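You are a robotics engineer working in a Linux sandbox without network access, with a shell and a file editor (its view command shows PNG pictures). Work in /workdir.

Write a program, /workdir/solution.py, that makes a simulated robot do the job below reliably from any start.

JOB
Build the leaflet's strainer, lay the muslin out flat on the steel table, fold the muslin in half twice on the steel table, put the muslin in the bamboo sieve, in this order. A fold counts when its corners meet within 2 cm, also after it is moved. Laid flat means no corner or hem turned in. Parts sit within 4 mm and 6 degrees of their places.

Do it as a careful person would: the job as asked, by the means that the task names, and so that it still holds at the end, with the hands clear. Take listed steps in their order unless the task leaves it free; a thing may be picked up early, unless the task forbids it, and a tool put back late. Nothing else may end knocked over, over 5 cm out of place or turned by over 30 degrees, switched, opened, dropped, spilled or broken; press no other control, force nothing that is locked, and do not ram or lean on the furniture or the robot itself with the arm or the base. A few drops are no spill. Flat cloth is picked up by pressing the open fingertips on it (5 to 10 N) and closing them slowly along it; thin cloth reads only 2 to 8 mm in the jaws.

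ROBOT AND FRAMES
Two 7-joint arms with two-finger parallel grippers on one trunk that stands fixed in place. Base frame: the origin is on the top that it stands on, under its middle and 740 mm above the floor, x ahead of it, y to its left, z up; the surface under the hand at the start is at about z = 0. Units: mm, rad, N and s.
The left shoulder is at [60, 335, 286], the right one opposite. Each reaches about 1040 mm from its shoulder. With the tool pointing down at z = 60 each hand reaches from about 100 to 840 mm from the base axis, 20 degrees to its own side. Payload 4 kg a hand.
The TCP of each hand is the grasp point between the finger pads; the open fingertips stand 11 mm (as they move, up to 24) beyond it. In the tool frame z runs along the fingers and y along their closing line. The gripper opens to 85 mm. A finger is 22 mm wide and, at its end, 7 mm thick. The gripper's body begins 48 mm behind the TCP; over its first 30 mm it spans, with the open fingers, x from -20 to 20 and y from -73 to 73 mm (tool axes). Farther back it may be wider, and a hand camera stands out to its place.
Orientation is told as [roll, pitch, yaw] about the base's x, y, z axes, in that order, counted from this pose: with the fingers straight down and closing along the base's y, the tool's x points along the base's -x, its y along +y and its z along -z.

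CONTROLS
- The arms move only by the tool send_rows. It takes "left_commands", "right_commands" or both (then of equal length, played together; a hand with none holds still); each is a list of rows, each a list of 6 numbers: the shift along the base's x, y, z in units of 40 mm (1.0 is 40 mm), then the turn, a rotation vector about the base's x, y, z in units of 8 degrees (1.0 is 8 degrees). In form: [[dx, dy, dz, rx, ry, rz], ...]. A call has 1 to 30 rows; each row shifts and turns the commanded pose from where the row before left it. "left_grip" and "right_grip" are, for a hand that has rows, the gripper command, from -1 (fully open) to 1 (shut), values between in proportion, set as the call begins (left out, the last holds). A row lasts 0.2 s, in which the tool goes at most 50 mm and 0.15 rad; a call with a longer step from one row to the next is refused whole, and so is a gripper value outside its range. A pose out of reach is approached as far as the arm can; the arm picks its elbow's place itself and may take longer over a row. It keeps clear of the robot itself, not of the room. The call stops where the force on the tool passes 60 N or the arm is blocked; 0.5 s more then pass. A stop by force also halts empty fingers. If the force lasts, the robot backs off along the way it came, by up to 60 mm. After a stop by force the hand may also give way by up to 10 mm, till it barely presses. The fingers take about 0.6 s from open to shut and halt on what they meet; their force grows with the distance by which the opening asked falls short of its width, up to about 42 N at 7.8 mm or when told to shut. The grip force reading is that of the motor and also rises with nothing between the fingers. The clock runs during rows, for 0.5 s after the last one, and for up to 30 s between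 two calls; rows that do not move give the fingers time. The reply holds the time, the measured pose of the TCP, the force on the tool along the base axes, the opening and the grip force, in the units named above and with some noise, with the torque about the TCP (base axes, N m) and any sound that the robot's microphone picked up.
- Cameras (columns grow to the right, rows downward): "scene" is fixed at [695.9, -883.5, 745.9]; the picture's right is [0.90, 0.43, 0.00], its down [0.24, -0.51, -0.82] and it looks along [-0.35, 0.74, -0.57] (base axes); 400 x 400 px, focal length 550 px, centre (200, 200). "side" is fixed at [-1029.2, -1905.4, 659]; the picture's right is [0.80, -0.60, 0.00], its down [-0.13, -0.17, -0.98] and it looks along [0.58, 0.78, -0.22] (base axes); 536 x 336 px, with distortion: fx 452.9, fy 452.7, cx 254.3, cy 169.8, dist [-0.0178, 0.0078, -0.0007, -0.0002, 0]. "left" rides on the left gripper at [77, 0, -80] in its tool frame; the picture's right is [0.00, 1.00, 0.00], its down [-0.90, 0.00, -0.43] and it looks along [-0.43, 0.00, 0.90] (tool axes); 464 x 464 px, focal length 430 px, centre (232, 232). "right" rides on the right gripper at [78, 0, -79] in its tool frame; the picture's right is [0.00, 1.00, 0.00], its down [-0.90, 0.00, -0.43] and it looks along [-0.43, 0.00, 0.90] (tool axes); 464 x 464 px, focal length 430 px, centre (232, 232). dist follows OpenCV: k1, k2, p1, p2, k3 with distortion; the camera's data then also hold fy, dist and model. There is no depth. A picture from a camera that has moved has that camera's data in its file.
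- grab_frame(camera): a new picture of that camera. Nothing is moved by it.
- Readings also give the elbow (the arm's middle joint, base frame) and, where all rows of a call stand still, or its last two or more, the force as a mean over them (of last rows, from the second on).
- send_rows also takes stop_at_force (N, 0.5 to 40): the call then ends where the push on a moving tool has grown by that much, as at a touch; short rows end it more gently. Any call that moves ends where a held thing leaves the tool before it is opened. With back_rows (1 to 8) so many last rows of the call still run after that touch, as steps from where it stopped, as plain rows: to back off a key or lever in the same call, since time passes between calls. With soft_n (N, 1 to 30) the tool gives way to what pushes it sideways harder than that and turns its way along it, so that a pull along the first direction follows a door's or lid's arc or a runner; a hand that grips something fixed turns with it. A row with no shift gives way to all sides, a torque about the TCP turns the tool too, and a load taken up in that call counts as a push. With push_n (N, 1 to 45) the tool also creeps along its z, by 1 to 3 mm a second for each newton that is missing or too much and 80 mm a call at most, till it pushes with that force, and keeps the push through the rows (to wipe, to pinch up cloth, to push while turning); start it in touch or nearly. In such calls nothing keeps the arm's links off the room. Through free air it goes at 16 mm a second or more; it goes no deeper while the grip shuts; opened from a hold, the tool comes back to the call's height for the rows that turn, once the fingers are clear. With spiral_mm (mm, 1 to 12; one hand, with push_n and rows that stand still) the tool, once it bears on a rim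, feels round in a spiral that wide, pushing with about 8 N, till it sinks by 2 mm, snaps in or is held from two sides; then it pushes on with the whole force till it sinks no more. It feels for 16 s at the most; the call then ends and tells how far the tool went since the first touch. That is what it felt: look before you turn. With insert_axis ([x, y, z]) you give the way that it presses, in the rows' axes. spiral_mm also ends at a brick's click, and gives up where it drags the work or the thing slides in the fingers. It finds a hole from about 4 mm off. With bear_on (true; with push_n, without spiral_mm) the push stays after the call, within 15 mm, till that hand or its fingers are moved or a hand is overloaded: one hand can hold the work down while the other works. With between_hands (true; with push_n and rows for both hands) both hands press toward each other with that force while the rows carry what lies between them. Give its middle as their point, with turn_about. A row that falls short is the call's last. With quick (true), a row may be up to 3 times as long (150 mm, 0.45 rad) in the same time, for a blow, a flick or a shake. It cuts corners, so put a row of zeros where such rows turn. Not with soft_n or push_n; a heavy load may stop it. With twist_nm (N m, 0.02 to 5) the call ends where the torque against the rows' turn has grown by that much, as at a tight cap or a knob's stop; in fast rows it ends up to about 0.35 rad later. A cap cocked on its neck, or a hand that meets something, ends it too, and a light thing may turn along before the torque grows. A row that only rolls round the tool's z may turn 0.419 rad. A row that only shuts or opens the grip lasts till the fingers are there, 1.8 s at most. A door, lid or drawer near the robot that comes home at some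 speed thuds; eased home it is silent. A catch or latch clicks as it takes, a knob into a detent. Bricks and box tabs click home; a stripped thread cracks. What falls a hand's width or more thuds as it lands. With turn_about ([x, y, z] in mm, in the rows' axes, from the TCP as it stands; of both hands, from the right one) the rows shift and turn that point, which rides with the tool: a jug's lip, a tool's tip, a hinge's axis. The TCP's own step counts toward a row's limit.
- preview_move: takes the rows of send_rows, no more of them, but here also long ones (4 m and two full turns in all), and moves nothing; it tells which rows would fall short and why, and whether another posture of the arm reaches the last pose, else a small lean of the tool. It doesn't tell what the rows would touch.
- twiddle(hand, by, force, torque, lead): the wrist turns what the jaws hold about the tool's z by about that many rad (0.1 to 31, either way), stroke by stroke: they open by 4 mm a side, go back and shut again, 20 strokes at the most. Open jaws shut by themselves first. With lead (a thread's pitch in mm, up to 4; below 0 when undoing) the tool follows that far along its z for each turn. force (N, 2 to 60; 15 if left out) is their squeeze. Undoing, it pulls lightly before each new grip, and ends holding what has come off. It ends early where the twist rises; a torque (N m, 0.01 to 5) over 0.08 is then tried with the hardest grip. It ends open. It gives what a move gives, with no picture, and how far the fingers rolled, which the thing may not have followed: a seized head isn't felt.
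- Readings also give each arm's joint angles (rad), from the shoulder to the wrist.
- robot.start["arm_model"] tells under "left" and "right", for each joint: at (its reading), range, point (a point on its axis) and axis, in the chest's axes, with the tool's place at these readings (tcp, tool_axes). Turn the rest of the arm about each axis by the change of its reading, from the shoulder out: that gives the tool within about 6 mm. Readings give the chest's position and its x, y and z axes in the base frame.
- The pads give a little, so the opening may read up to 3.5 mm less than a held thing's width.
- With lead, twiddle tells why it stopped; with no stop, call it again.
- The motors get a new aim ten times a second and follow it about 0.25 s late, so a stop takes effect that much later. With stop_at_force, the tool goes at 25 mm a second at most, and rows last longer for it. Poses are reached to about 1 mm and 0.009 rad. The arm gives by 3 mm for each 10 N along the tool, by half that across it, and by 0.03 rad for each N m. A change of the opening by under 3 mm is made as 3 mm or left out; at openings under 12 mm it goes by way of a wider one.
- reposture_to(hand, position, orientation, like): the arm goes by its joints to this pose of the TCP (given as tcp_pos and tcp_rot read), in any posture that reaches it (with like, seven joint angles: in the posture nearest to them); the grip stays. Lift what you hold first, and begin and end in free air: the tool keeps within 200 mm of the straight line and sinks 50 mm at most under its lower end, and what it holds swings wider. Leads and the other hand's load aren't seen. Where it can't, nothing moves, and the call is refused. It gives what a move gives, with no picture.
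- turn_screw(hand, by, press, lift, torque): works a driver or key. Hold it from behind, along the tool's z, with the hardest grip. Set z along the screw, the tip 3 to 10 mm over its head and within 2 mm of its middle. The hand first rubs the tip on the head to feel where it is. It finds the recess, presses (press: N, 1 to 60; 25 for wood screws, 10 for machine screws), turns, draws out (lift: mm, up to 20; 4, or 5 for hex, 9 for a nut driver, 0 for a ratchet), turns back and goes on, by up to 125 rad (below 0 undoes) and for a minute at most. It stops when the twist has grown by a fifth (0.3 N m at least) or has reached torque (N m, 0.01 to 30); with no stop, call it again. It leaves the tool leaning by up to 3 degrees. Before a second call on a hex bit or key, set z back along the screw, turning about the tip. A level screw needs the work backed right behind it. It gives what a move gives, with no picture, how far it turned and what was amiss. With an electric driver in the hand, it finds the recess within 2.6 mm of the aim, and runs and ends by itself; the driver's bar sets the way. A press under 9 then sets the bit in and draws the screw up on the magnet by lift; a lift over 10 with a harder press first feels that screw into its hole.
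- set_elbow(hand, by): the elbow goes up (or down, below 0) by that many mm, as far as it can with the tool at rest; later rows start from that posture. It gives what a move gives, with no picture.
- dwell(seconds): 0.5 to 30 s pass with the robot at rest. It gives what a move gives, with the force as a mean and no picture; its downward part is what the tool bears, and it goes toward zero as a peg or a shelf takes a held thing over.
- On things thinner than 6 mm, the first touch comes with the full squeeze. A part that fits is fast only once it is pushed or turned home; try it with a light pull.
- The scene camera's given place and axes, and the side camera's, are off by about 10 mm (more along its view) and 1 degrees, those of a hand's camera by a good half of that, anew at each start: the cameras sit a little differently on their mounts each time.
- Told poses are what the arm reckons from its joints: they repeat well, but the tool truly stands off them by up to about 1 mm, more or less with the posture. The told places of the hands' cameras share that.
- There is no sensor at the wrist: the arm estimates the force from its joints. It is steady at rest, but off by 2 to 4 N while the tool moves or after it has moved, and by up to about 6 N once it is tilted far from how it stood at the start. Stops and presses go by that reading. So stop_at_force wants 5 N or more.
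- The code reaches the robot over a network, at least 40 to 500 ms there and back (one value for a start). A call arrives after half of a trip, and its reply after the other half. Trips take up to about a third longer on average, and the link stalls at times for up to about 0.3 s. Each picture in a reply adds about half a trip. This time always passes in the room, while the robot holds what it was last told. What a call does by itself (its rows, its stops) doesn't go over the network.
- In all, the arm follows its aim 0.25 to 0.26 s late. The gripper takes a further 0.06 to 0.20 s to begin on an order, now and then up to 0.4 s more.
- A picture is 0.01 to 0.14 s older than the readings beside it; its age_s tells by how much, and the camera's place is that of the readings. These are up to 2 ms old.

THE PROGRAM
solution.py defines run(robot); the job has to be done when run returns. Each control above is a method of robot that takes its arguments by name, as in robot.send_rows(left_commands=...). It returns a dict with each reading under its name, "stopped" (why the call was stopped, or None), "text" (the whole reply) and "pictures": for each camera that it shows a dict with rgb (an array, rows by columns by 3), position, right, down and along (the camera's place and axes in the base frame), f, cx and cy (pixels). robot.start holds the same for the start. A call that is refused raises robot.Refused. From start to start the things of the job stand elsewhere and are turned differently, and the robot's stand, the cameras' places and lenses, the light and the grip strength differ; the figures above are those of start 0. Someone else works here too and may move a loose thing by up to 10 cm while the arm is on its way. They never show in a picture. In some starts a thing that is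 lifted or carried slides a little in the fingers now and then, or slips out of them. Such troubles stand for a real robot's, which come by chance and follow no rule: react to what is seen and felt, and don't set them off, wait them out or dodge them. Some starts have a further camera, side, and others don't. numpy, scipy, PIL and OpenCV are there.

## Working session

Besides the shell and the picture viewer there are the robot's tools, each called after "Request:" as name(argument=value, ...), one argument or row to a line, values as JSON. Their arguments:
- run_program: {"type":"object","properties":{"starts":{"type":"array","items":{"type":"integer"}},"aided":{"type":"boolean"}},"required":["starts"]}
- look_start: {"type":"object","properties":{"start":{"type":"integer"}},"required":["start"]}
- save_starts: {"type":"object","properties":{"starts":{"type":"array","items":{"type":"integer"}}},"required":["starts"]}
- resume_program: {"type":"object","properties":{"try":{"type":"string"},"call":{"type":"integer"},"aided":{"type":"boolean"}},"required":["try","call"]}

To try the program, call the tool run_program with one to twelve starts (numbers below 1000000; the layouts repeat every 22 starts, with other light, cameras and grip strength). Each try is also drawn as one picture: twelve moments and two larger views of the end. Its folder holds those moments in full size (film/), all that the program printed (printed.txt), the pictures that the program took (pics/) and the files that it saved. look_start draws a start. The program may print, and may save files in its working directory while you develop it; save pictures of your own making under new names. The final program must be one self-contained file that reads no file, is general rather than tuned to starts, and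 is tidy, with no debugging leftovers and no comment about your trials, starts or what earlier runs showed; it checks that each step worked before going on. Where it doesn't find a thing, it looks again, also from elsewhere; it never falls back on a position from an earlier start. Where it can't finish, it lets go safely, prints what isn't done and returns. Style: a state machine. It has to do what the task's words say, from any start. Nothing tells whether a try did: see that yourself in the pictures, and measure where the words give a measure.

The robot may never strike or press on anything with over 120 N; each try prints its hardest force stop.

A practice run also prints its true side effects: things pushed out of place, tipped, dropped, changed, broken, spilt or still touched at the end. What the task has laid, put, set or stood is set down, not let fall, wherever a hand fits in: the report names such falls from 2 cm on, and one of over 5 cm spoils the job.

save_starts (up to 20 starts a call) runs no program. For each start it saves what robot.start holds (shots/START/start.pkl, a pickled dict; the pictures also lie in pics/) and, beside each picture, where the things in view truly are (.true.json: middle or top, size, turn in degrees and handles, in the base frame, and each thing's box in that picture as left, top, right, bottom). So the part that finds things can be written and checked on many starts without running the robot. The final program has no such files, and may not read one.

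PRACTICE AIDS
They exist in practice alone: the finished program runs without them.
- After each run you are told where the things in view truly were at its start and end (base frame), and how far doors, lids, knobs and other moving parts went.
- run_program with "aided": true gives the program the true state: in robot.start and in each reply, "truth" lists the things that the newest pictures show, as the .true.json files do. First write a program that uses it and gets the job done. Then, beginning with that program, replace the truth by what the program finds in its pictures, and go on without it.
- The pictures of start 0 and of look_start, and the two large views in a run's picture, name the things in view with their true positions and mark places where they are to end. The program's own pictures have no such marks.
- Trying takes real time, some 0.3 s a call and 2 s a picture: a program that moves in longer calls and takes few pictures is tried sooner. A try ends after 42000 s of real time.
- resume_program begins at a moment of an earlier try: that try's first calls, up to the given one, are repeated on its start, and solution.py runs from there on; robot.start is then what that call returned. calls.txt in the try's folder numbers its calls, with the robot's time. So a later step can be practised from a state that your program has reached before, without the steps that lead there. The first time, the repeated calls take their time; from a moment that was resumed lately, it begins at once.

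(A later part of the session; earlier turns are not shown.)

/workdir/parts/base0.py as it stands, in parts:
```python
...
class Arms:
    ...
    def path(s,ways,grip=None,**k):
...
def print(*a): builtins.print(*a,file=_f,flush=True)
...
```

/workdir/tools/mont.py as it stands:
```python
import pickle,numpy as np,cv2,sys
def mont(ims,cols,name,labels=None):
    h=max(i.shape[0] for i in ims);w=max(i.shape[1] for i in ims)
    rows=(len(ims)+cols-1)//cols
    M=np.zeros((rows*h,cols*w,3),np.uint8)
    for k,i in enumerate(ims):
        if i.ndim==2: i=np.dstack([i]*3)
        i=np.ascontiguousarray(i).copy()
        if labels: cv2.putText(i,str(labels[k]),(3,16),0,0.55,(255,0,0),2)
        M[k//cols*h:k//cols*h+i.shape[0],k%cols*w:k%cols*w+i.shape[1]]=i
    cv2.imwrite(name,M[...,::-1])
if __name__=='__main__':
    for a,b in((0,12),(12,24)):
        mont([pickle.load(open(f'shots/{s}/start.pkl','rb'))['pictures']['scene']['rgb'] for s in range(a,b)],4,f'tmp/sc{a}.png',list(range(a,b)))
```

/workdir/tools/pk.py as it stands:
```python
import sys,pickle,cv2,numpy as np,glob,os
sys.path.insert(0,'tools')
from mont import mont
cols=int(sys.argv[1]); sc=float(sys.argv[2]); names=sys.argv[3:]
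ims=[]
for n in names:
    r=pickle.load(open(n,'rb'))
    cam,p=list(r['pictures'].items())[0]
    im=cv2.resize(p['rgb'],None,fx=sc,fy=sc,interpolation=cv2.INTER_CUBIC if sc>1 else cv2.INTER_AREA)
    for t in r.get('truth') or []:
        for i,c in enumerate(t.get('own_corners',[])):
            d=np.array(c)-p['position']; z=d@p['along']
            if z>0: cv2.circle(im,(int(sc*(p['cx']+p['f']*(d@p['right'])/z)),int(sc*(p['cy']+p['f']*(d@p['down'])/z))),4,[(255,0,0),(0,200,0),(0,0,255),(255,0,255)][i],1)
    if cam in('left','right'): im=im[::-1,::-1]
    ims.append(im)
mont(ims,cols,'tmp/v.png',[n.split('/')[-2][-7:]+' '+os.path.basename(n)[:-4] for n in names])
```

Request:
run_program(
  starts=[1,2,3,7,9,12,14,15,17,20],
  aided=true,
)

```text
start 1: the program ran to its end; ended at 63 s after 30 calls; force stops 0; side effects: none; picture: runs/008_start1/film.png
truly, at the start (base frame, mm): sieve batten middle [402.0, 360.0, 13.0], turned -88.0 degrees; sieve batten middle [502.0, 361.0, 13.0], turned -74.0 degrees; bamboo sieve middle [261.0, 332.0, 21.0], turned 0.0 degrees; muslin middle [304.0, 47.0, 17.0], its own corners [[406.0, 7.0, 1.0], [360.0, 85.0, 2.0], [201.0, 85.0, 1.0], [269.0, -52.0, 1.0]], 20% lying open; steel table top [270.0, 46.0, 0.0], turned 90.0 degrees; bamboo sieve top [261.0, 332.0, 4.0], turned -180.0 degrees; strainer leaflet middle [545.0, -37.0, 133.0], turned -93.0 degrees; light switch rocker middle [684.0, 250.0, 453.0], turned to 7.0 degrees (shut -7.0, open 7.0); blue syrup pan middle [290.0, -270.0, 38.0], turned 0.0 degrees
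truly, at the end (base frame, mm): sieve batten middle [402.0, 360.0, 13.0], turned -88.0 degrees; sieve batten middle [502.0, 361.0, 13.0], turned -74.0 degrees; bamboo sieve middle [261.0, 332.0, 21.0], turned 0.0 degrees; muslin middle [304.0, 47.0, 17.0], its own corners [[406.0, 7.0, 1.0], [360.0, 85.0, 2.0], [201.0, 85.0, 1.0], [269.0, -52.0, 1.0]], 20% lying open; steel table top [270.0, 46.0, 0.0], turned 90.0 degrees; bamboo sieve top [261.0, 332.0, 4.0], turned -180.0 degrees; strainer leaflet middle [545.0, -37.0, 133.0], turned -93.0 degrees; blue syrup pan middle [290.0, -270.0, 38.0], turned 0.0 degrees
truly, parts that move: light switch rocker turns from -7 (shut) to 7 (open) degrees: 7 at the start, 7 to 7 on the way, 7 at the end

start 2: the program ran to its end; ended at 37 s after 22 calls; force stops 0; side effects: none; picture: runs/008_start2/film.png
truly, at the start (base frame, mm): sieve batten middle [411.0, 173.0, 13.0], turned -99.0 degrees; sieve batten middle [571.0, 226.0, 13.0], turned -63.0 degrees; bamboo sieve middle [206.0, 151.0, 21.0], turned -90.0 degrees; muslin middle [327.0, -89.0, 14.0], its own corners [[438.0, -74.0, 1.0], [353.0, -16.0, 1.0], [257.0, -122.0, 2.0], [345.0, -202.0, 2.0]], 23% lying open; bamboo sieve top [206.0, 151.0, 4.0], turned 90.0 degrees; strainer leaflet middle [595.0, -178.0, 133.0], turned -95.0 degrees; light switch rocker middle [735.0, 150.0, 453.0], turned to 7.0 degrees (shut -7.0, open 7.0); blue syrup pan middle [340.0, -370.0, 38.0], turned 0.0 degrees
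truly, at the end (base frame, mm): sieve batten middle [411.0, 173.0, 13.0], turned -99.0 degrees; sieve batten middle [571.0, 226.0, 13.0], turned -63.0 degrees; bamboo sieve middle [206.0, 151.0, 21.0], turned -90.0 degrees; muslin middle [327.0, -89.0, 14.0], its own corners [[438.0, -74.0, 1.0], [353.0, -16.0, 1.0], [257.0, -122.0, 2.0], [345.0, -202.0, 2.0]], 23% lying open; steel table top [320.0, -55.0, 0.0], turned 90.0 degrees; bamboo sieve top [206.0, 151.0, 4.0], turned 90.0 degrees; strainer leaflet middle [595.0, -178.0, 133.0], turned -95.0 degrees; blue syrup pan middle [340.0, -370.0, 38.0], turned 0.0 degrees; light switch rocker middle [735.0, 150.0, 453.0], turned to 7.0 degrees (shut -7.0, open 7.0)
truly, parts that move: light switch rocker turns from -7 (shut) to 7 (open) degrees: 7 at the start, 7 to 7 on the way, 7 at the end

start 3: the program ran to its end; ended at 50 s after 22 calls; force stops 0; side effects: none; picture: runs/008_start3/film.png
truly, at the start (base frame, mm): sieve batten middle [441.0, 201.0, 13.0], turned -97.0 degrees; sieve batten middle [594.0, 263.0, 13.0], turned -97.0 degrees; bamboo sieve middle [253.0, 229.0, 21.0], turned 81.0 degrees; muslin middle [241.0, -55.0, 17.0], its own corners [[346.0, -100.0, 1.0], [317.0, -2.0, 1.0], [139.0, -34.0, 1.0], [206.0, -158.0, 1.0]], 23% lying open; steel table top [320.0, -55.0, 0.0], turned 90.0 degrees; bamboo sieve top [253.0, 229.0, 4.0], turned -99.0 degrees; strainer leaflet middle [590.0, -122.0, 133.0], turned -89.0 degrees; blue syrup pan middle [340.0, -370.0, 38.0], turned 0.0 degrees; door middle [772.0, 899.0, 259.0], turned to 0.0 degrees (shut 0.0, open 100.0)
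truly, at the end (base frame, mm): sieve batten middle [441.0, 201.0, 13.0], turned -97.0 degrees; sieve batten middle [594.0, 263.0, 13.0], turned -97.0 degrees; bamboo sieve middle [253.0, 229.0, 21.0], turned 81.0 degrees; muslin middle [241.0, -55.0, 17.0], its own corners [[346.0, -100.0, 1.0], [317.0, -2.0, 1.0], [139.0, -34.0, 1.0], [206.0, -158.0, 1.0]], 23% lying open; steel table top [320.0, -55.0, 0.0], turned 90.0 degrees; bamboo sieve top [253.0, 229.0, 4.0], turned -99.0 degrees; strainer leaflet middle [590.0, -122.0, 133.0], turned -89.0 degrees; light switch rocker middle [735.0, 150.0, 453.0], turned to 7.0 degrees (shut -7.0, open 7.0); blue syrup pan middle [340.0, -370.0, 38.0], turned 0.0 degrees
truly, parts that move: door turns from 0 (shut) to 100 (open) degrees: 0 at the start, 0 to 0 on the way, 0 at the end; light switch rocker turns from -7 (shut) to 7 (open) degrees: 7 at the start, 7 to 7 on the way, 7 at the end

start 7: the program ran to its end; ended at 37 s after 22 calls; force stops 0; side effects: none; picture: runs/008_start7/film.png
truly, at the start (base frame, mm): sieve batten middle [473.0, 302.0, 13.0], turned -90.0 degrees; sieve batten middle [592.0, 279.0, 13.0], turned 89.0 degrees; bamboo sieve middle [295.0, 264.0, 21.0], turned 170.0 degrees; muslin middle [302.0, -28.0, 11.0], its own corners [[416.0, -55.0, 1.0], [366.0, 20.0, 2.0], [212.0, -26.0, 1.0], [192.0, -157.0, 1.0]], 30% lying open; steel table top [320.0, -4.0, 0.0], turned 90.0 degrees; bamboo sieve top [295.0, 264.0, 4.0], turned -10.0 degrees; strainer leaflet middle [593.0, -94.0, 133.0], turned -91.0 degrees; light switch rocker middle [734.0, 200.0, 453.0], turned to 7.0 degrees (shut -7.0, open 7.0); blue syrup pan middle [340.0, -320.0, 38.0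], turned 0.0 degrees
truly, at the end (base frame, mm): sieve batten middle [473.0, 302.0, 13.0], turned -90.0 degrees; sieve batten middle [592.0, 279.0, 13.0], turned 89.0 degrees; bamboo sieve middle [295.0, 264.0, 21.0], turned 170.0 degrees; muslin middle [302.0, -28.0, 11.0], its own corners [[416.0, -55.0, 1.0], [366.0, 20.0, 2.0], [212.0, -26.0, 1.0], [192.0, -157.0, 1.0]], 30% lying open; steel table top [320.0, -4.0, 0.0], turned 90.0 degrees; bamboo sieve top [295.0, 264.0, 4.0], turned -10.0 degrees; strainer leaflet middle [593.0, -94.0, 133.0], turned -91.0 degrees; blue syrup pan middle [340.0, -320.0, 38.0], turned 0.0 degrees; light switch rocker middle [734.0, 200.0, 453.0], turned to 7.0 degrees (shut -7.0, open 7.0)
truly, parts that move: light switch rocker turns from -7 (shut) to 7 (open) degrees: 7 at the start, 7 to 7 on the way, 7 at the end

start 9: the program ran to its end; ended at 40 s after 22 calls; force stops 0; side effects: none; picture: runs/008_start9/film.png
truly, at the start (base frame, mm): sieve batten middle [466.0, 250.0, 13.0], turned -90.0 degrees; sieve batten middle [602.0, 236.0, 13.0], turned 137.0 degrees; bamboo sieve middle [284.0, 208.0, 21.0], turned 72.0 degrees; muslin middle [299.0, -77.0, 16.0], its own corners [[401.0, -110.0, 1.0], [358.0, -21.0, 2.0], [204.0, -40.0, 4.0], [217.0, -161.0, 1.0]], 21% lying open; steel table top [320.0, -55.0, 0.0], turned 90.0 degrees; bamboo sieve top [284.0, 208.0, 4.0], turned -108.0 degrees; strainer leaflet middle [620.0, -114.0, 133.0], turned -93.0 degrees; light switch rocker middle [735.0, 150.0, 453.0], turned to 7.0 degrees (shut -7.0, open 7.0); blue syrup pan middle [340.0, -370.0, 38.0], turned 0.0 degrees
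truly, at the end (base frame, mm): sieve batten middle [466.0, 250.0, 13.0], turned -90.0 degrees; sieve batten middle [602.0, 236.0, 13.0], turned 137.0 degrees; bamboo sieve middle [284.0, 208.0, 21.0], turned 72.0 degrees; muslin middle [299.0, -77.0, 16.0], its own corners [[401.0, -110.0, 1.0], [358.0, -21.0, 2.0], [204.0, -40.0, 4.0], [217.0, -161.0, 1.0]], 21% lying open; steel table top [320.0, -55.0, 0.0], turned 90.0 degrees; bamboo sieve top [284.0, 208.0, 4.0], turned -108.0 degrees; strainer leaflet middle [620.0, -114.0, 133.0], turned -93.0 degrees; blue syrup pan middle [340.0, -370.0, 38.0], turned 0.0 degrees; light switch rocker middle [735.0, 150.0, 453.0], turned to 7.0 degrees (shut -7.0, open 7.0)
truly, parts that move: light switch rocker turns from -7 (shut) to 7 (open) degrees: 7 at the start, 7 to 7 on the way, 7 at the end

start 12: the program ran to its end; ended at 38 s after 22 calls; force stops 0; side effects: none; picture: runs/008_start12/film.png
truly, at the start (base frame, mm): sieve batten middle [495.0, 222.0, 13.0], turned -89.0 degrees; sieve batten middle [629.0, 295.0, 13.0], turned -80.0 degrees; bamboo sieve middle [269.0, 219.0, 21.0], turned -100.0 degrees; muslin middle [258.0, -27.0, 16.0], its own corners [[380.0, 12.0, 2.0], [315.0, 80.0, 2.0], [193.0, -60.0, 1.0], [263.0, -137.0, 1.0]], 27% lying open; steel table top [320.0, -4.0, 0.0], turned 90.0 degrees; bamboo sieve top [269.0, 219.0, 4.0], turned 80.0 degrees; strainer leaflet middle [602.0, -176.0, 133.0], turned -91.0 degrees; blue syrup pan middle [340.0, -320.0, 38.0], turned 0.0 degrees; light switch rocker middle [735.0, 200.0, 453.0], turned to 7.0 degrees (shut -7.0, open 7.0)
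truly, at the end (base frame, mm): sieve batten middle [495.0, 222.0, 13.0], turned -89.0 degrees; sieve batten middle [629.0, 295.0, 13.0], turned -80.0 degrees; bamboo sieve middle [269.0, 219.0, 21.0], turned -100.0 degrees; muslin middle [258.0, -27.0, 16.0], its own corners [[380.0, 12.0, 2.0], [315.0, 80.0, 2.0], [193.0, -60.0, 1.0], [263.0, -137.0, 1.0]], 27% lying open; steel table top [320.0, -4.0, 0.0], turned 90.0 degrees; bamboo sieve top [269.0, 219.0, 4.0], turned 80.0 degrees; light switch rocker middle [735.0, 200.0, 453.0], turned to 7.0 degrees (shut -7.0, open 7.0); strainer leaflet middle [602.0, -176.0, 133.0], turned -91.0 degrees; blue syrup pan middle [340.0, -320.0, 38.0], turned 0.0 degrees
truly, parts that move: light switch rocker turns from -7 (shut) to 7 (open) degrees: 7 at the start, 7 to 7 on the way, 7 at the end

start 14: the program ran to its end; ended at 43 s after 22 calls; force stops 0; side effects: none; picture: runs/008_start14/film.png
truly, at the start (base frame, mm): sieve batten middle [436.0, 286.0, 13.0], turned -112.0 degrees; sieve batten middle [594.0, 298.0, 13.0], turned 58.0 degrees; bamboo sieve middle [229.0, 214.0, 21.0], turned -89.0 degrees; muslin middle [296.0, -33.0, 15.0], its own corners [[411.0, -34.0, 1.0], [353.0, 38.0, 2.0], [229.0, -60.0, 5.0], [232.0, -128.0, 1.0]], 23% lying open; steel table top [320.0, -4.0, 0.0], turned 90.0 degrees; bamboo sieve top [229.0, 214.0, 4.0], turned 91.0 degrees; strainer leaflet middle [590.0, -178.0, 133.0], turned -91.0 degrees; blue syrup pan middle [340.0, -320.0, 38.0], turned 0.0 degrees; light switch rocker middle [735.0, 200.0, 453.0], turned to 7.0 degrees (shut -7.0, open 7.0)
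truly, at the end (base frame, mm): sieve batten middle [436.0, 286.0, 13.0], turned -112.0 degrees; sieve batten middle [594.0, 298.0, 13.0], turned 58.0 degrees; bamboo sieve middle [229.0, 214.0, 21.0], turned -89.0 degrees; muslin middle [296.0, -33.0, 15.0], its own corners [[411.0, -34.0, 1.0], [353.0, 38.0, 2.0], [229.0, -60.0, 5.0], [232.0, -128.0, 1.0]], 23% lying open; steel table top [320.0, -4.0, 0.0], turned 90.0 degrees; bamboo sieve top [229.0, 214.0, 4.0], turned 91.0 degrees; strainer leaflet middle [590.0, -178.0, 133.0], turned -91.0 degrees; blue syrup pan middle [340.0, -320.0, 38.0], turned 0.0 degrees; light switch rocker middle [735.0, 200.0, 453.0], turned to 7.0 degrees (shut -7.0, open 7.0)
truly, parts that move: light switch rocker turns from -7 (shut) to 7 (open) degrees: 7 at the start, 7 to 7 on the way, 7 at the end

start 15: the program ran to its end; ended at 40 s after 22 calls; force stops 0; side effects: none; picture: runs/008_start15/film.png
truly, at the start (base frame, mm): sieve batten middle [442.0, 260.0, 13.0], turned -86.0 degrees; sieve batten middle [590.0, 158.0, 13.0], turned -50.0 degrees; bamboo sieve middle [269.0, 189.0, 21.0], turned 75.0 degrees; muslin middle [382.0, -80.0, 14.0], its own corners [[494.0, -104.0, 1.0], [461.0, -7.0, 1.0], [313.0, -92.0, 1.0], [300.0, -175.0, 1.0]], 26% lying open; steel table top [320.0, -55.0, 0.0], turned 90.0 degrees; bamboo sieve top [269.0, 189.0, 4.0], turned -105.0 degrees; strainer leaflet middle [609.0, -188.0, 133.0], turned -90.0 degrees; light switch rocker middle [735.0, 150.0, 453.0], turned to 7.0 degrees (shut -7.0, open 7.0); blue syrup pan middle [340.0, -370.0, 38.0], turned 0.0 degrees
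truly, at the end (base frame, mm): sieve batten middle [442.0, 260.0, 13.0], turned -86.0 degrees; sieve batten middle [590.0, 158.0, 13.0], turned -50.0 degrees; bamboo sieve middle [269.0, 189.0, 21.0], turned 75.0 degrees; muslin middle [382.0, -80.0, 14.0], its own corners [[494.0, -104.0, 1.0], [461.0, -7.0, 1.0], [313.0, -92.0, 1.0], [300.0, -175.0, 1.0]], 26% lying open; steel table top [320.0, -55.0, 0.0], turned 90.0 degrees; bamboo sieve top [269.0, 189.0, 4.0], turned -105.0 degrees; strainer leaflet middle [609.0, -188.0, 133.0], turned -90.0 degrees; blue syrup pan middle [340.0, -370.0, 38.0], turned 0.0 degrees; light switch rocker middle [735.0, 150.0, 453.0], turned to 7.0 degrees (shut -7.0, open 7.0)
truly, parts that move: light switch rocker turns from -7 (shut) to 7 (open) degrees: 7 at the start, 7 to 7 on the way, 7 at the end

start 17: the program ran to its end; ended at 40 s after 22 calls; force stops 0; side effects: none; picture: runs/008_start17/film.png
truly, at the start (base frame, mm): sieve batten middle [459.0, 315.0, 13.0], turned -89.0 degrees; sieve batten middle [530.0, 196.0, 13.0], turned 91.0 degrees; bamboo sieve middle [251.0, 209.0, 21.0], turned -94.0 degrees; muslin middle [312.0, -73.0, 16.0], its own corners [[433.0, -80.0, 6.0], [370.0, -15.0, 1.0], [218.0, -80.0, 1.0], [323.0, -198.0, 1.0]], 25% lying open; steel table top [320.0, -4.0, 0.0], turned 90.0 degrees; bamboo sieve top [251.0, 209.0, 4.0], turned 86.0 degrees; strainer leaflet middle [594.0, -169.0, 133.0], turned -86.0 degrees; light switch rocker middle [734.0, 200.0, 453.0], turned to 7.0 degrees (shut -7.0, open 7.0); blue syrup pan middle [340.0, -320.0, 38.0], turned 0.0 degrees
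truly, at the end (base frame, mm): sieve batten middle [459.0, 315.0, 13.0], turned -89.0 degrees; sieve batten middle [530.0, 196.0, 13.0], turned 91.0 degrees; bamboo sieve middle [251.0, 209.0, 21.0], turned -94.0 degrees; muslin middle [312.0, -73.0, 16.0], its own corners [[433.0, -80.0, 6.0], [370.0, -15.0, 1.0], [218.0, -80.0, 1.0], [323.0, -198.0, 1.0]], 25% lying open; steel table top [320.0, -4.0, 0.0], turned 90.0 degrees; bamboo sieve top [251.0, 209.0, 4.0], turned 86.0 degrees; strainer leaflet middle [594.0, -169.0, 133.0], turned -86.0 degrees; blue syrup pan middle [340.0, -320.0, 38.0], turned 0.0 degrees; light switch rocker middle [734.0, 200.0, 453.0], turned to 7.0 degrees (shut -7.0, open 7.0)
truly, parts that move: light switch rocker turns from -7 (shut) to 7 (open) degrees: 7 at the start, 7 to 7 on the way, 7 at the end

start 20: the program ran to its end; ended at 55 s after 30 calls; force stops 0; side effects: none; picture: runs/008_start20/film.png
truly, at the start (base frame, mm): sieve batten middle [379.0, 173.0, 13.0], turned -89.0 degrees; sieve batten middle [500.0, 260.0, 13.0], turned -119.0 degrees; bamboo sieve middle [156.0, 148.0, 21.0], turned 91.0 degrees; muslin middle [295.0, -52.0, 15.0], its own corners [[404.0, -29.0, 12.0], [305.0, 64.0, 10.0], [294.0, -114.0, 29.0], [330.0, -192.0, 1.0]], 24% lying open; steel table top [270.0, -54.0, 0.0], turned 90.0 degrees; bamboo sieve top [156.0, 148.0, 4.0], turned -89.0 degrees; light switch rocker middle [684.0, 150.0, 453.0], turned to 7.0 degrees (shut -7.0, open 7.0); strainer leaflet middle [538.0, -112.0, 133.0], turned -87.0 degrees; blue syrup pan middle [290.0, -370.0, 38.0], turned 0.0 degrees
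truly, at the end (base frame, mm): sieve batten middle [379.0, 173.0, 13.0], turned -89.0 degrees; sieve batten middle [500.0, 260.0, 13.0], turned -119.0 degrees; bamboo sieve middle [156.0, 148.0, 21.0], turned 91.0 degrees; muslin middle [295.0, -52.0, 15.0], its own corners [[404.0, -29.0, 12.0], [305.0, 64.0, 10.0], [294.0, -114.0, 29.0], [330.0, -192.0, 1.0]], 24% lying open; steel table top [270.0, -54.0, 0.0], turned 90.0 degrees; bamboo sieve top [156.0, 148.0, 4.0], turned -89.0 degrees; strainer leaflet middle [540.0, -111.0, 133.0], turned -87.0 degrees; blue syrup pan middle [290.0, -370.0, 38.0], turned 0.0 degrees
truly, parts that move: light switch rocker turns from -7 (shut) to 7 (open) degrees: 7 at the start, 7 to 7 on the way, 7 at the end
```

```bash
cd /workdir; cat runs/008_start1/log.txt | sed 's/F \[[^]]*\]//' | cut -c1-200; grep '!' runs/008*/log.txt | cut -c1-250; python3 tools/pk.py 6 0.65 runs/008_start{1,3,9}/{s[0-3],cl0,cr0}.pkl
```

```text
home 0 t 11.6 left at [432.4 290.5 434.8 120.1  25.4   0.2] err [-0.1  0.1  0.2  0.1 -0.1  0.2]  w 85.2 0.0 j [-0.36, 0.007, -0.113, 1.539, -0.428, 1.478, 1.307]
home 0 t 14.9 right at [ 382.4 -331.1  435.1  239.8   25.6    0. ] err [-0.1 -0.7  0.5 -0.2  0.1  0. ]  w 85.2 0.0 j [-0.087, -0.093, 0.307, 1.63, -0.415, 1.539, 1.44]
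s 3 t 18.1 left at [250.  334.6 434.7  90.   25.3  -0.2] err [ 0.  -0.5  0.1  0.  -0.2 -0.2]  w 85.2 0.1 j [-0.45, -0.199, 0.136, 1.717, -0.356, 1.854, 2.091]
s 3 t 18.1 right at [329.6 -73.6 434.6 270.1  25.4   0.2] err [-0.4  1.5 -0.   0.1 -0.1  0.2]  w 85.2 0.1 j [0.271, -0.04, -0.148, 1.587, -0.412, 1.415, 1.18]
c 6 t 21.2 left at [261.  366.3 266.4  90.   25.4  -0.1] err [ 0.  -0.8 -0.2  0.  -0.1 -0.1]  w 85.2 0.0 j [-0.471, -0.028, 0.23, 2.133, -0.339, 1.342, 2.398]
c 6 t 21.2 right at [ 290.1 -303.9  299.3  270.    25.5    0.1] err [ 0.1  1.2 -0.3 -0.  -0.   0.1]  w 85.2 0.1 j [-0.045, -0.099, 0.36, 2.079, -0.382, 1.353, 2.093]
c 9 t 25.5 left at [226.5 331.8 377.3 180.1  25.3  -0.2] err [ 0.6 -0.2  0.7  0.1 -0.2 -0.2]  w 85.2 0.1 j [-1.04, -0.75, -0.105, 2.112, -0.426, 1.51, 0.92]
c 9 t 25.5 right at [ 255.5 -269.   409.4  180.1   25.6    0.1] err [ 0.6  1.  -0.2  0.1  0.1  0.1]  w 85.2 0.0 j [-0.665, -0.714, -0.302, 1.976, -0.363, 1.435, 0.367]
c 12 t 33.3 left at [260.5 297.  266.5 269.8  25.4  -0.4] err [-0.5  0.1 -0.1 -0.2 -0.1 -0.4]  w 85.2 0.1 j [-1.316, -0.789, -1.117, 2.103, -0.276, 1.314, -1.215]
c 12 t 33.3 right at [ 289.8 -234.6  298.5   90.2   25.4    0.1] err [-0.2  0.3 -1.1  0.2 -0.1  0.1]  w 85.2 0.1 j [-1.286, -0.63, -1.368, 1.873, -0.175, 1.431, -1.573]
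b 15 t 39.8 left at [468.4 352.2 273.3 196.1  25.3  -0.2] err [ 0.1  0.9 -1.3  0.1 -0.2 -0.2]  w 85.2 0.0 j [-1.92, -0.131, -1.796, 2.039, -0.073, 0.641, -0.138]
b 15 t 39.8 right at [303.9  12.1 273.3 270.2  25.3   0. ] err [-0.1  0.2 -1.3  0.2 -0.2  0. ]  w 85.2 0.1 j [0.237, 0.141, -0.525, 1.948, -0.353, 0.796, 1.04]
b 18 t 42.9 left at [366.6 359.9 273.7 181.8  25.7  -0.4] err [-0.4  1.1 -0.9 -0.2  0.2 -0.4]  w 85.2 0.0 j [-2.025, 0.44, -2.26, 2.271, 0.642, 0.801, -0.616]
b 18 t 42.9 right at [384.2  11.7 273.9 270.2  25.3  -0.1] err [ 0.2 -0.2 -0.7  0.2 -0.2 -0.1]  w 85.2 0.1 j [0.199, 0.29, -0.475, 1.766, -0.291, 0.867, 1.096]
g 21 t 50.1 left at [348.6 200.1  78.4 179.9   0.1  -0.2] err [-1.4  0.1 -1.6 -0.1  0.1 -0.2]  w 39.5 0.0 j [-0.154, 0.572, -0.785, 2.225, 0.73, 0.62, -1.173]
g 21 t 50.1 right at [ 349.5 -200.8  199.2   90.6  -60.3   -0.6] err [-0.5 -0.8 -0.8  0.6 -0.3 -0.6]  w 85.2 0.0 j [-0.23, 0.543, 0.298, 2.269, -1.023, 1.358, -0.239]
```

View /workdir/tmp/v.png

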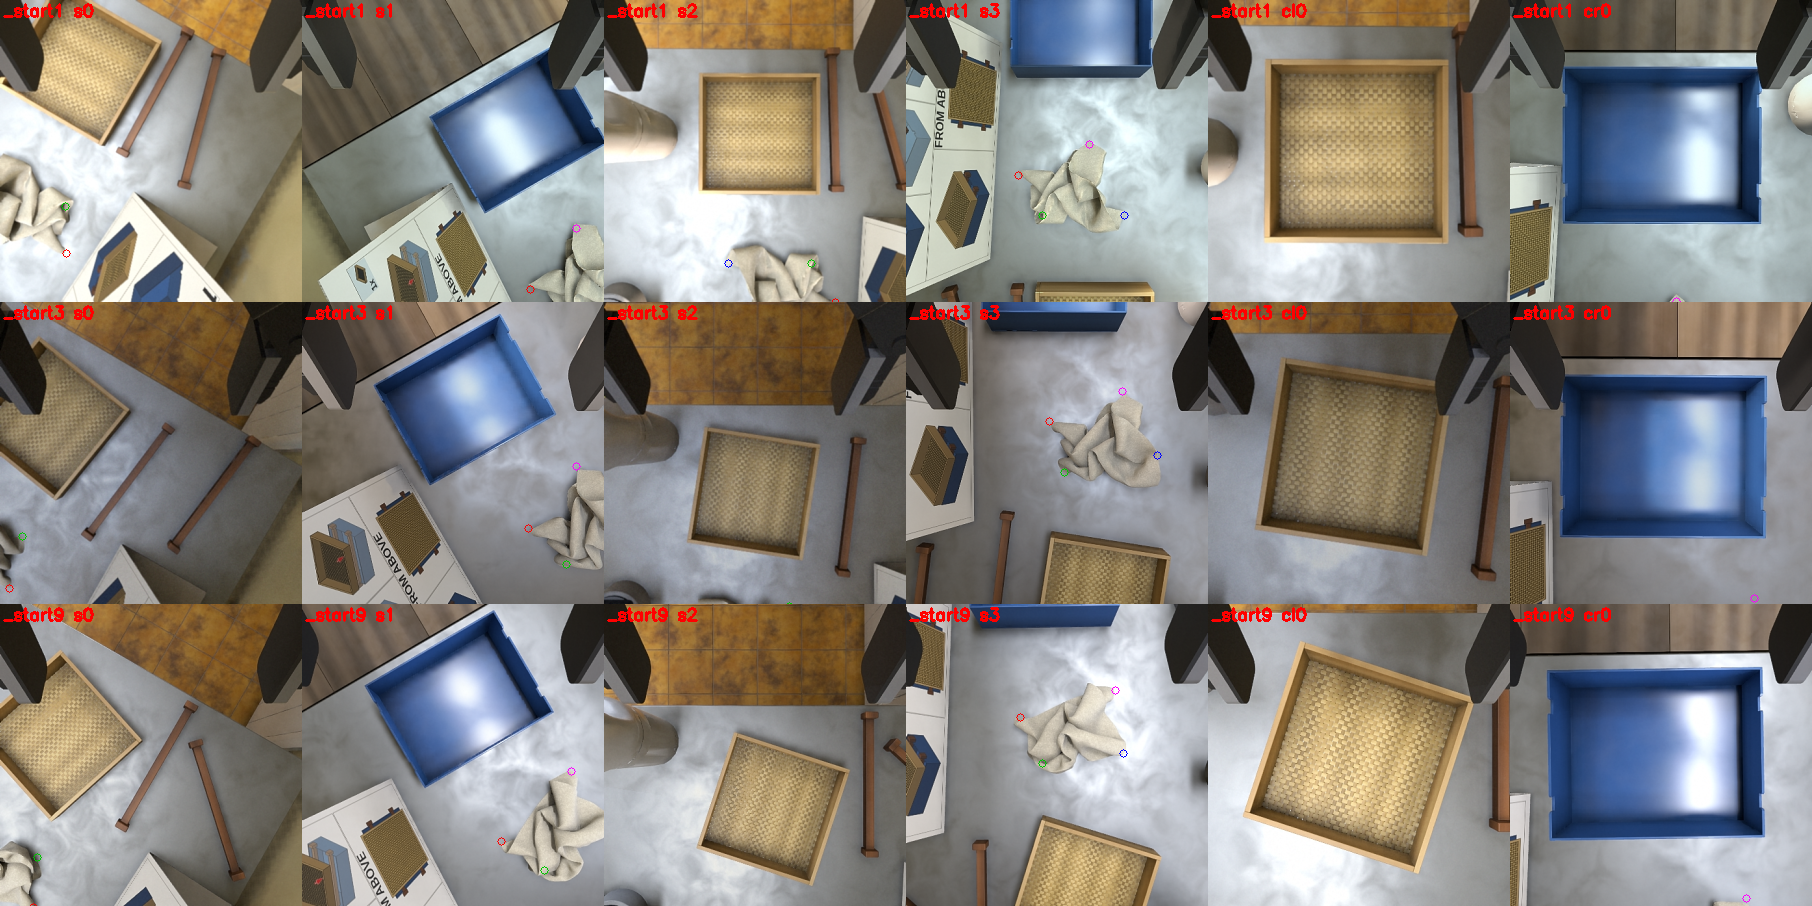

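```bash
cd /workdir; cat > tools/grip.py <<'E'
import pickle,numpy as np,cv2,sys
sys.path.insert(0,'tools')
from mont import mont
from scipy.spatial.transform import Rotation as Rot
ims=[]
def pr(p,c,sc):
    d=np.array(c)-p['position']; z=d@p['along']
    return (int(sc*(p['cx']+p['f']*(d@p['right'])/z)),int(sc*(p['cy']+p['f']*(d@p['down'])/z)))
for n,h,ax,flip in (('runs/008_start1/g0.pkl','left',0,1),('runs/008_start1/g1.pkl','left',1,1),('shots/20/start.pkl','right',0,0),('runs/008_start1/g2.pkl',None,0,1)):
    r=pickle.load(open(n,'rb')); p=r['pictures'].get('scene') or r['pictures']['right']; a=r.get('arms',r); sc=1.6 if flip else 1.85
    im=cv2.resize(p['rgb'],None,fx=sc,fy=sc,interpolation=cv2.INTER_CUBIC); im=(255*(im/255.)**0.6).astype(np.uint8)
    if h:
        R=Rot.from_euler('xyz',a[h+'_tcp_rot']); o=np.array(a[h+'_tcp_pos'])
        for u in range(-125,126,25):
            for z in range(-25,301,25):
                v=np.zeros(3); v[ax]=u; v[2]=z
                cv2.circle(im,pr(p,o+R.apply(v),sc),2,(255,0,0) if u%100==0 and z%100==0 else (0,255,0),-1)
    else:
        for x in range(-100,126,25):
            for z in range(0,200,25): cv2.circle(im,pr(p,(0,x,z),sc),2,(255,0,0) if x%100==0 and z%100==0 else (0,255,0),-1)
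    ims.append(im[::-1,::-1] if flip else im)
mont(ims,2,'tmp/v.png')
E
python3 tools/grip.py
```

```text
(no output)
```

View /workdir/tmp/v.png

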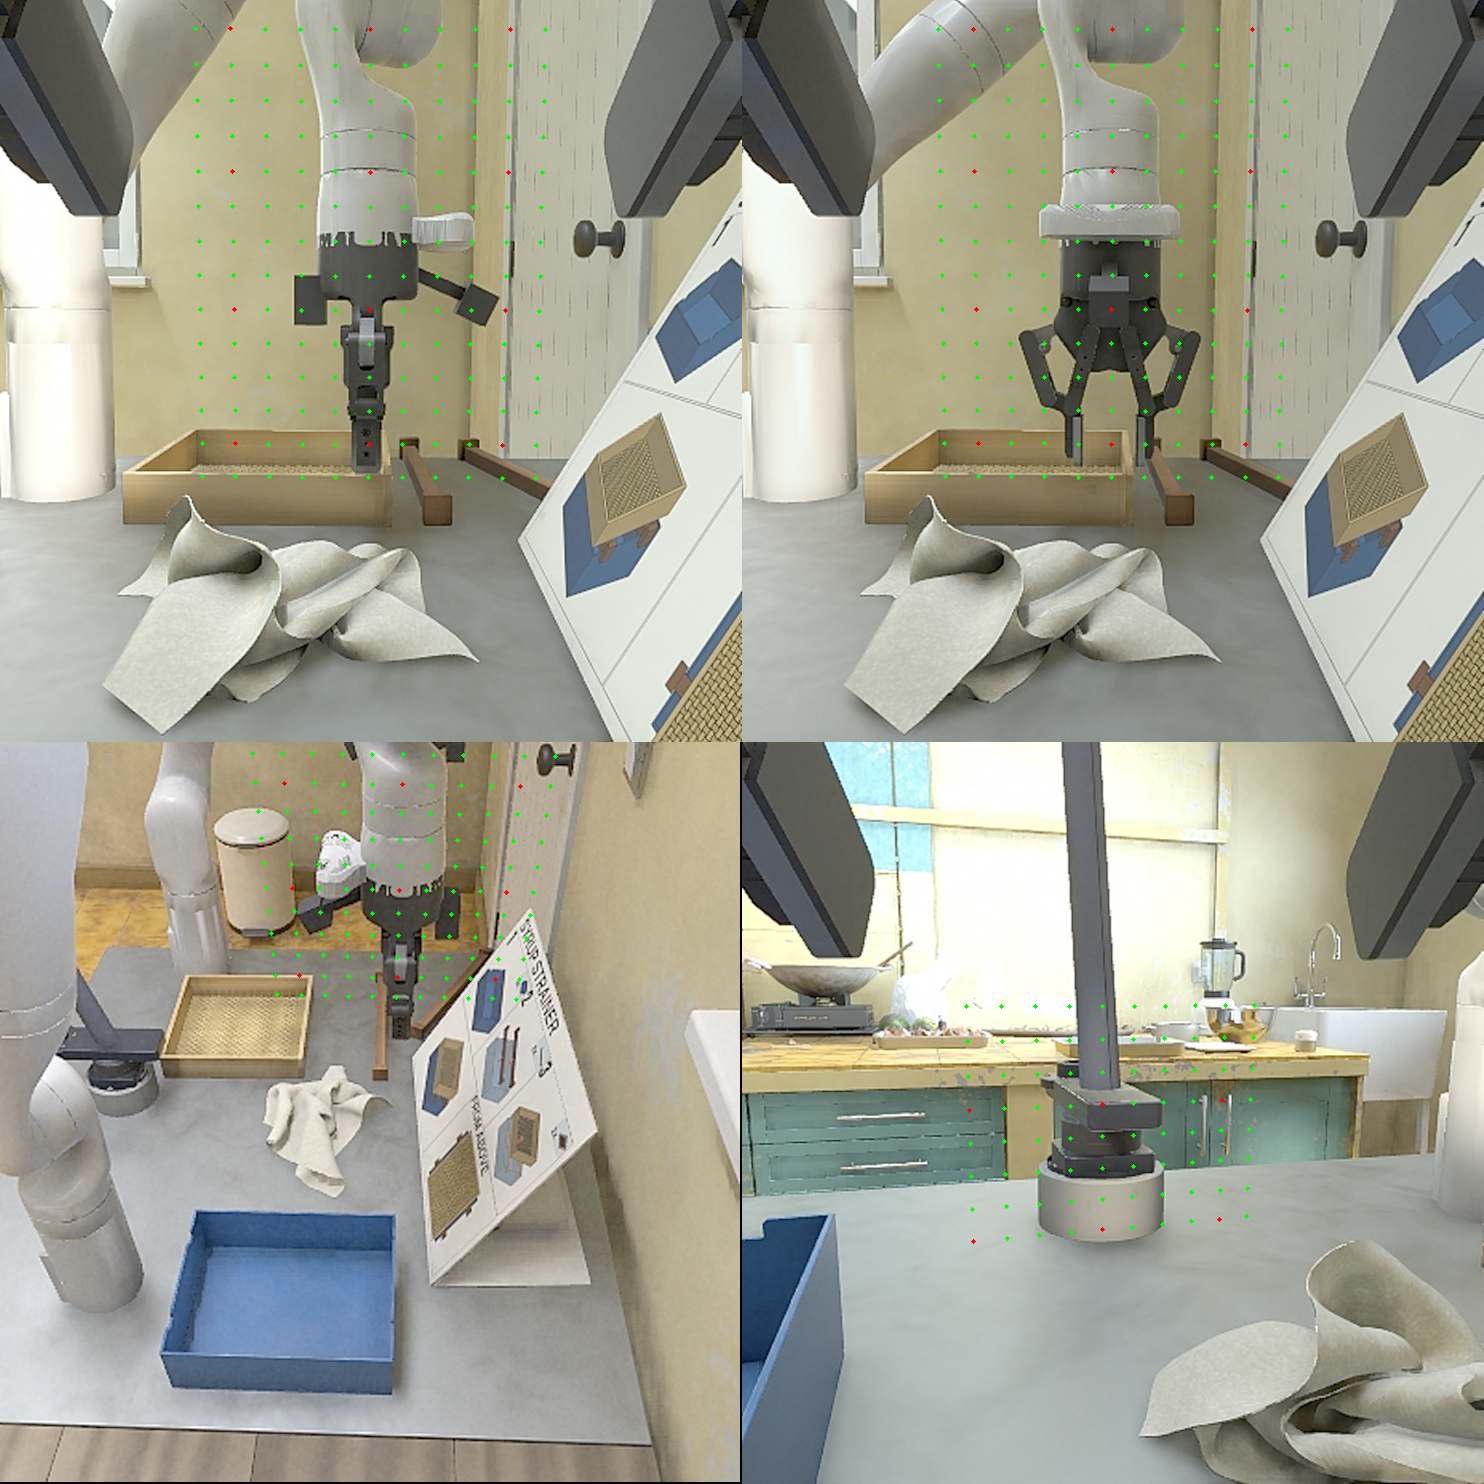

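```bash
cd /workdir; cat > tools/col.py <<'E'
import pickle,numpy as np,cv2,sys,glob
sys.path.insert(0,'tools')
from mont import mont
from scipy.spatial.transform import Rotation as Rot
np.set_printoptions(precision=2,suppress=True,linewidth=200)
ims=[]
for s,n in ((1,'s0'),(3,'s0'),(1,'m0'),(3,'m1'),(9,'s3'),(15,'m1')):
    r=pickle.load(open(f'runs/008_start{s}/{n}.pkl','rb')); p=list(r['pictures'].values())[0]
    L=np.log(cv2.GaussianBlur(p['rgb'].astype(np.float32),(0,0),1)+8)
    ims+=[p['rgb'],np.clip(128+(L[...,0]-L[...,1])*300,0,255).astype(np.uint8),np.clip(128+(L[...,1]-L[...,2])*500,0,255).astype(np.uint8)]
mont([cv2.resize(i,None,fx=.65,fy=.65,interpolation=cv2.INTER_AREA) for i in ims],6,'tmp/v.png')
for f in sorted(glob.glob('runs/008_start3/[sc][0-9lr]*.pkl')):
    r=pickle.load(open(f,'rb')); h,p=list(r['pictures'].items())[0]; a=r['arms']
    R=Rot.from_euler('xyz',a[h+'_tcp_rot']); C=Rot.from_matrix(np.array([p['right'],p['down'],p['along']]).T)
    print(h,R.inv().apply(p['position']-a[h+'_tcp_pos']),(R.inv()*C).as_euler('xyz',degrees=True))
E
python3 tools/col.py
```

```text
left [-76.2   -0.56  77.72] [154.48   0.06  90.1 ]
left [-75.93  -0.7   77.89] [154.5    0.06  90.14]
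left [-76.26  -0.47  77.89] [154.5    0.02  90.04]
right [-79.41  -0.47  79.43] [154.46  -0.04  90.12]
right [-78.83  -0.52  79.37] [154.52   0.04  90.05]
right [-78.85  -0.73  79.67] [154.5    0.03  90.17]
left [-76.02  -0.27  78.02] [154.55   0.11  90.01]
right [-79.01  -1.12  79.34] [154.45  -0.01  90.2 ]
left [-76.42  -0.76  77.95] [154.49   0.04  90.12]
right [-78.4   -0.28  79.4 ] [154.5    0.02  90.04]
```

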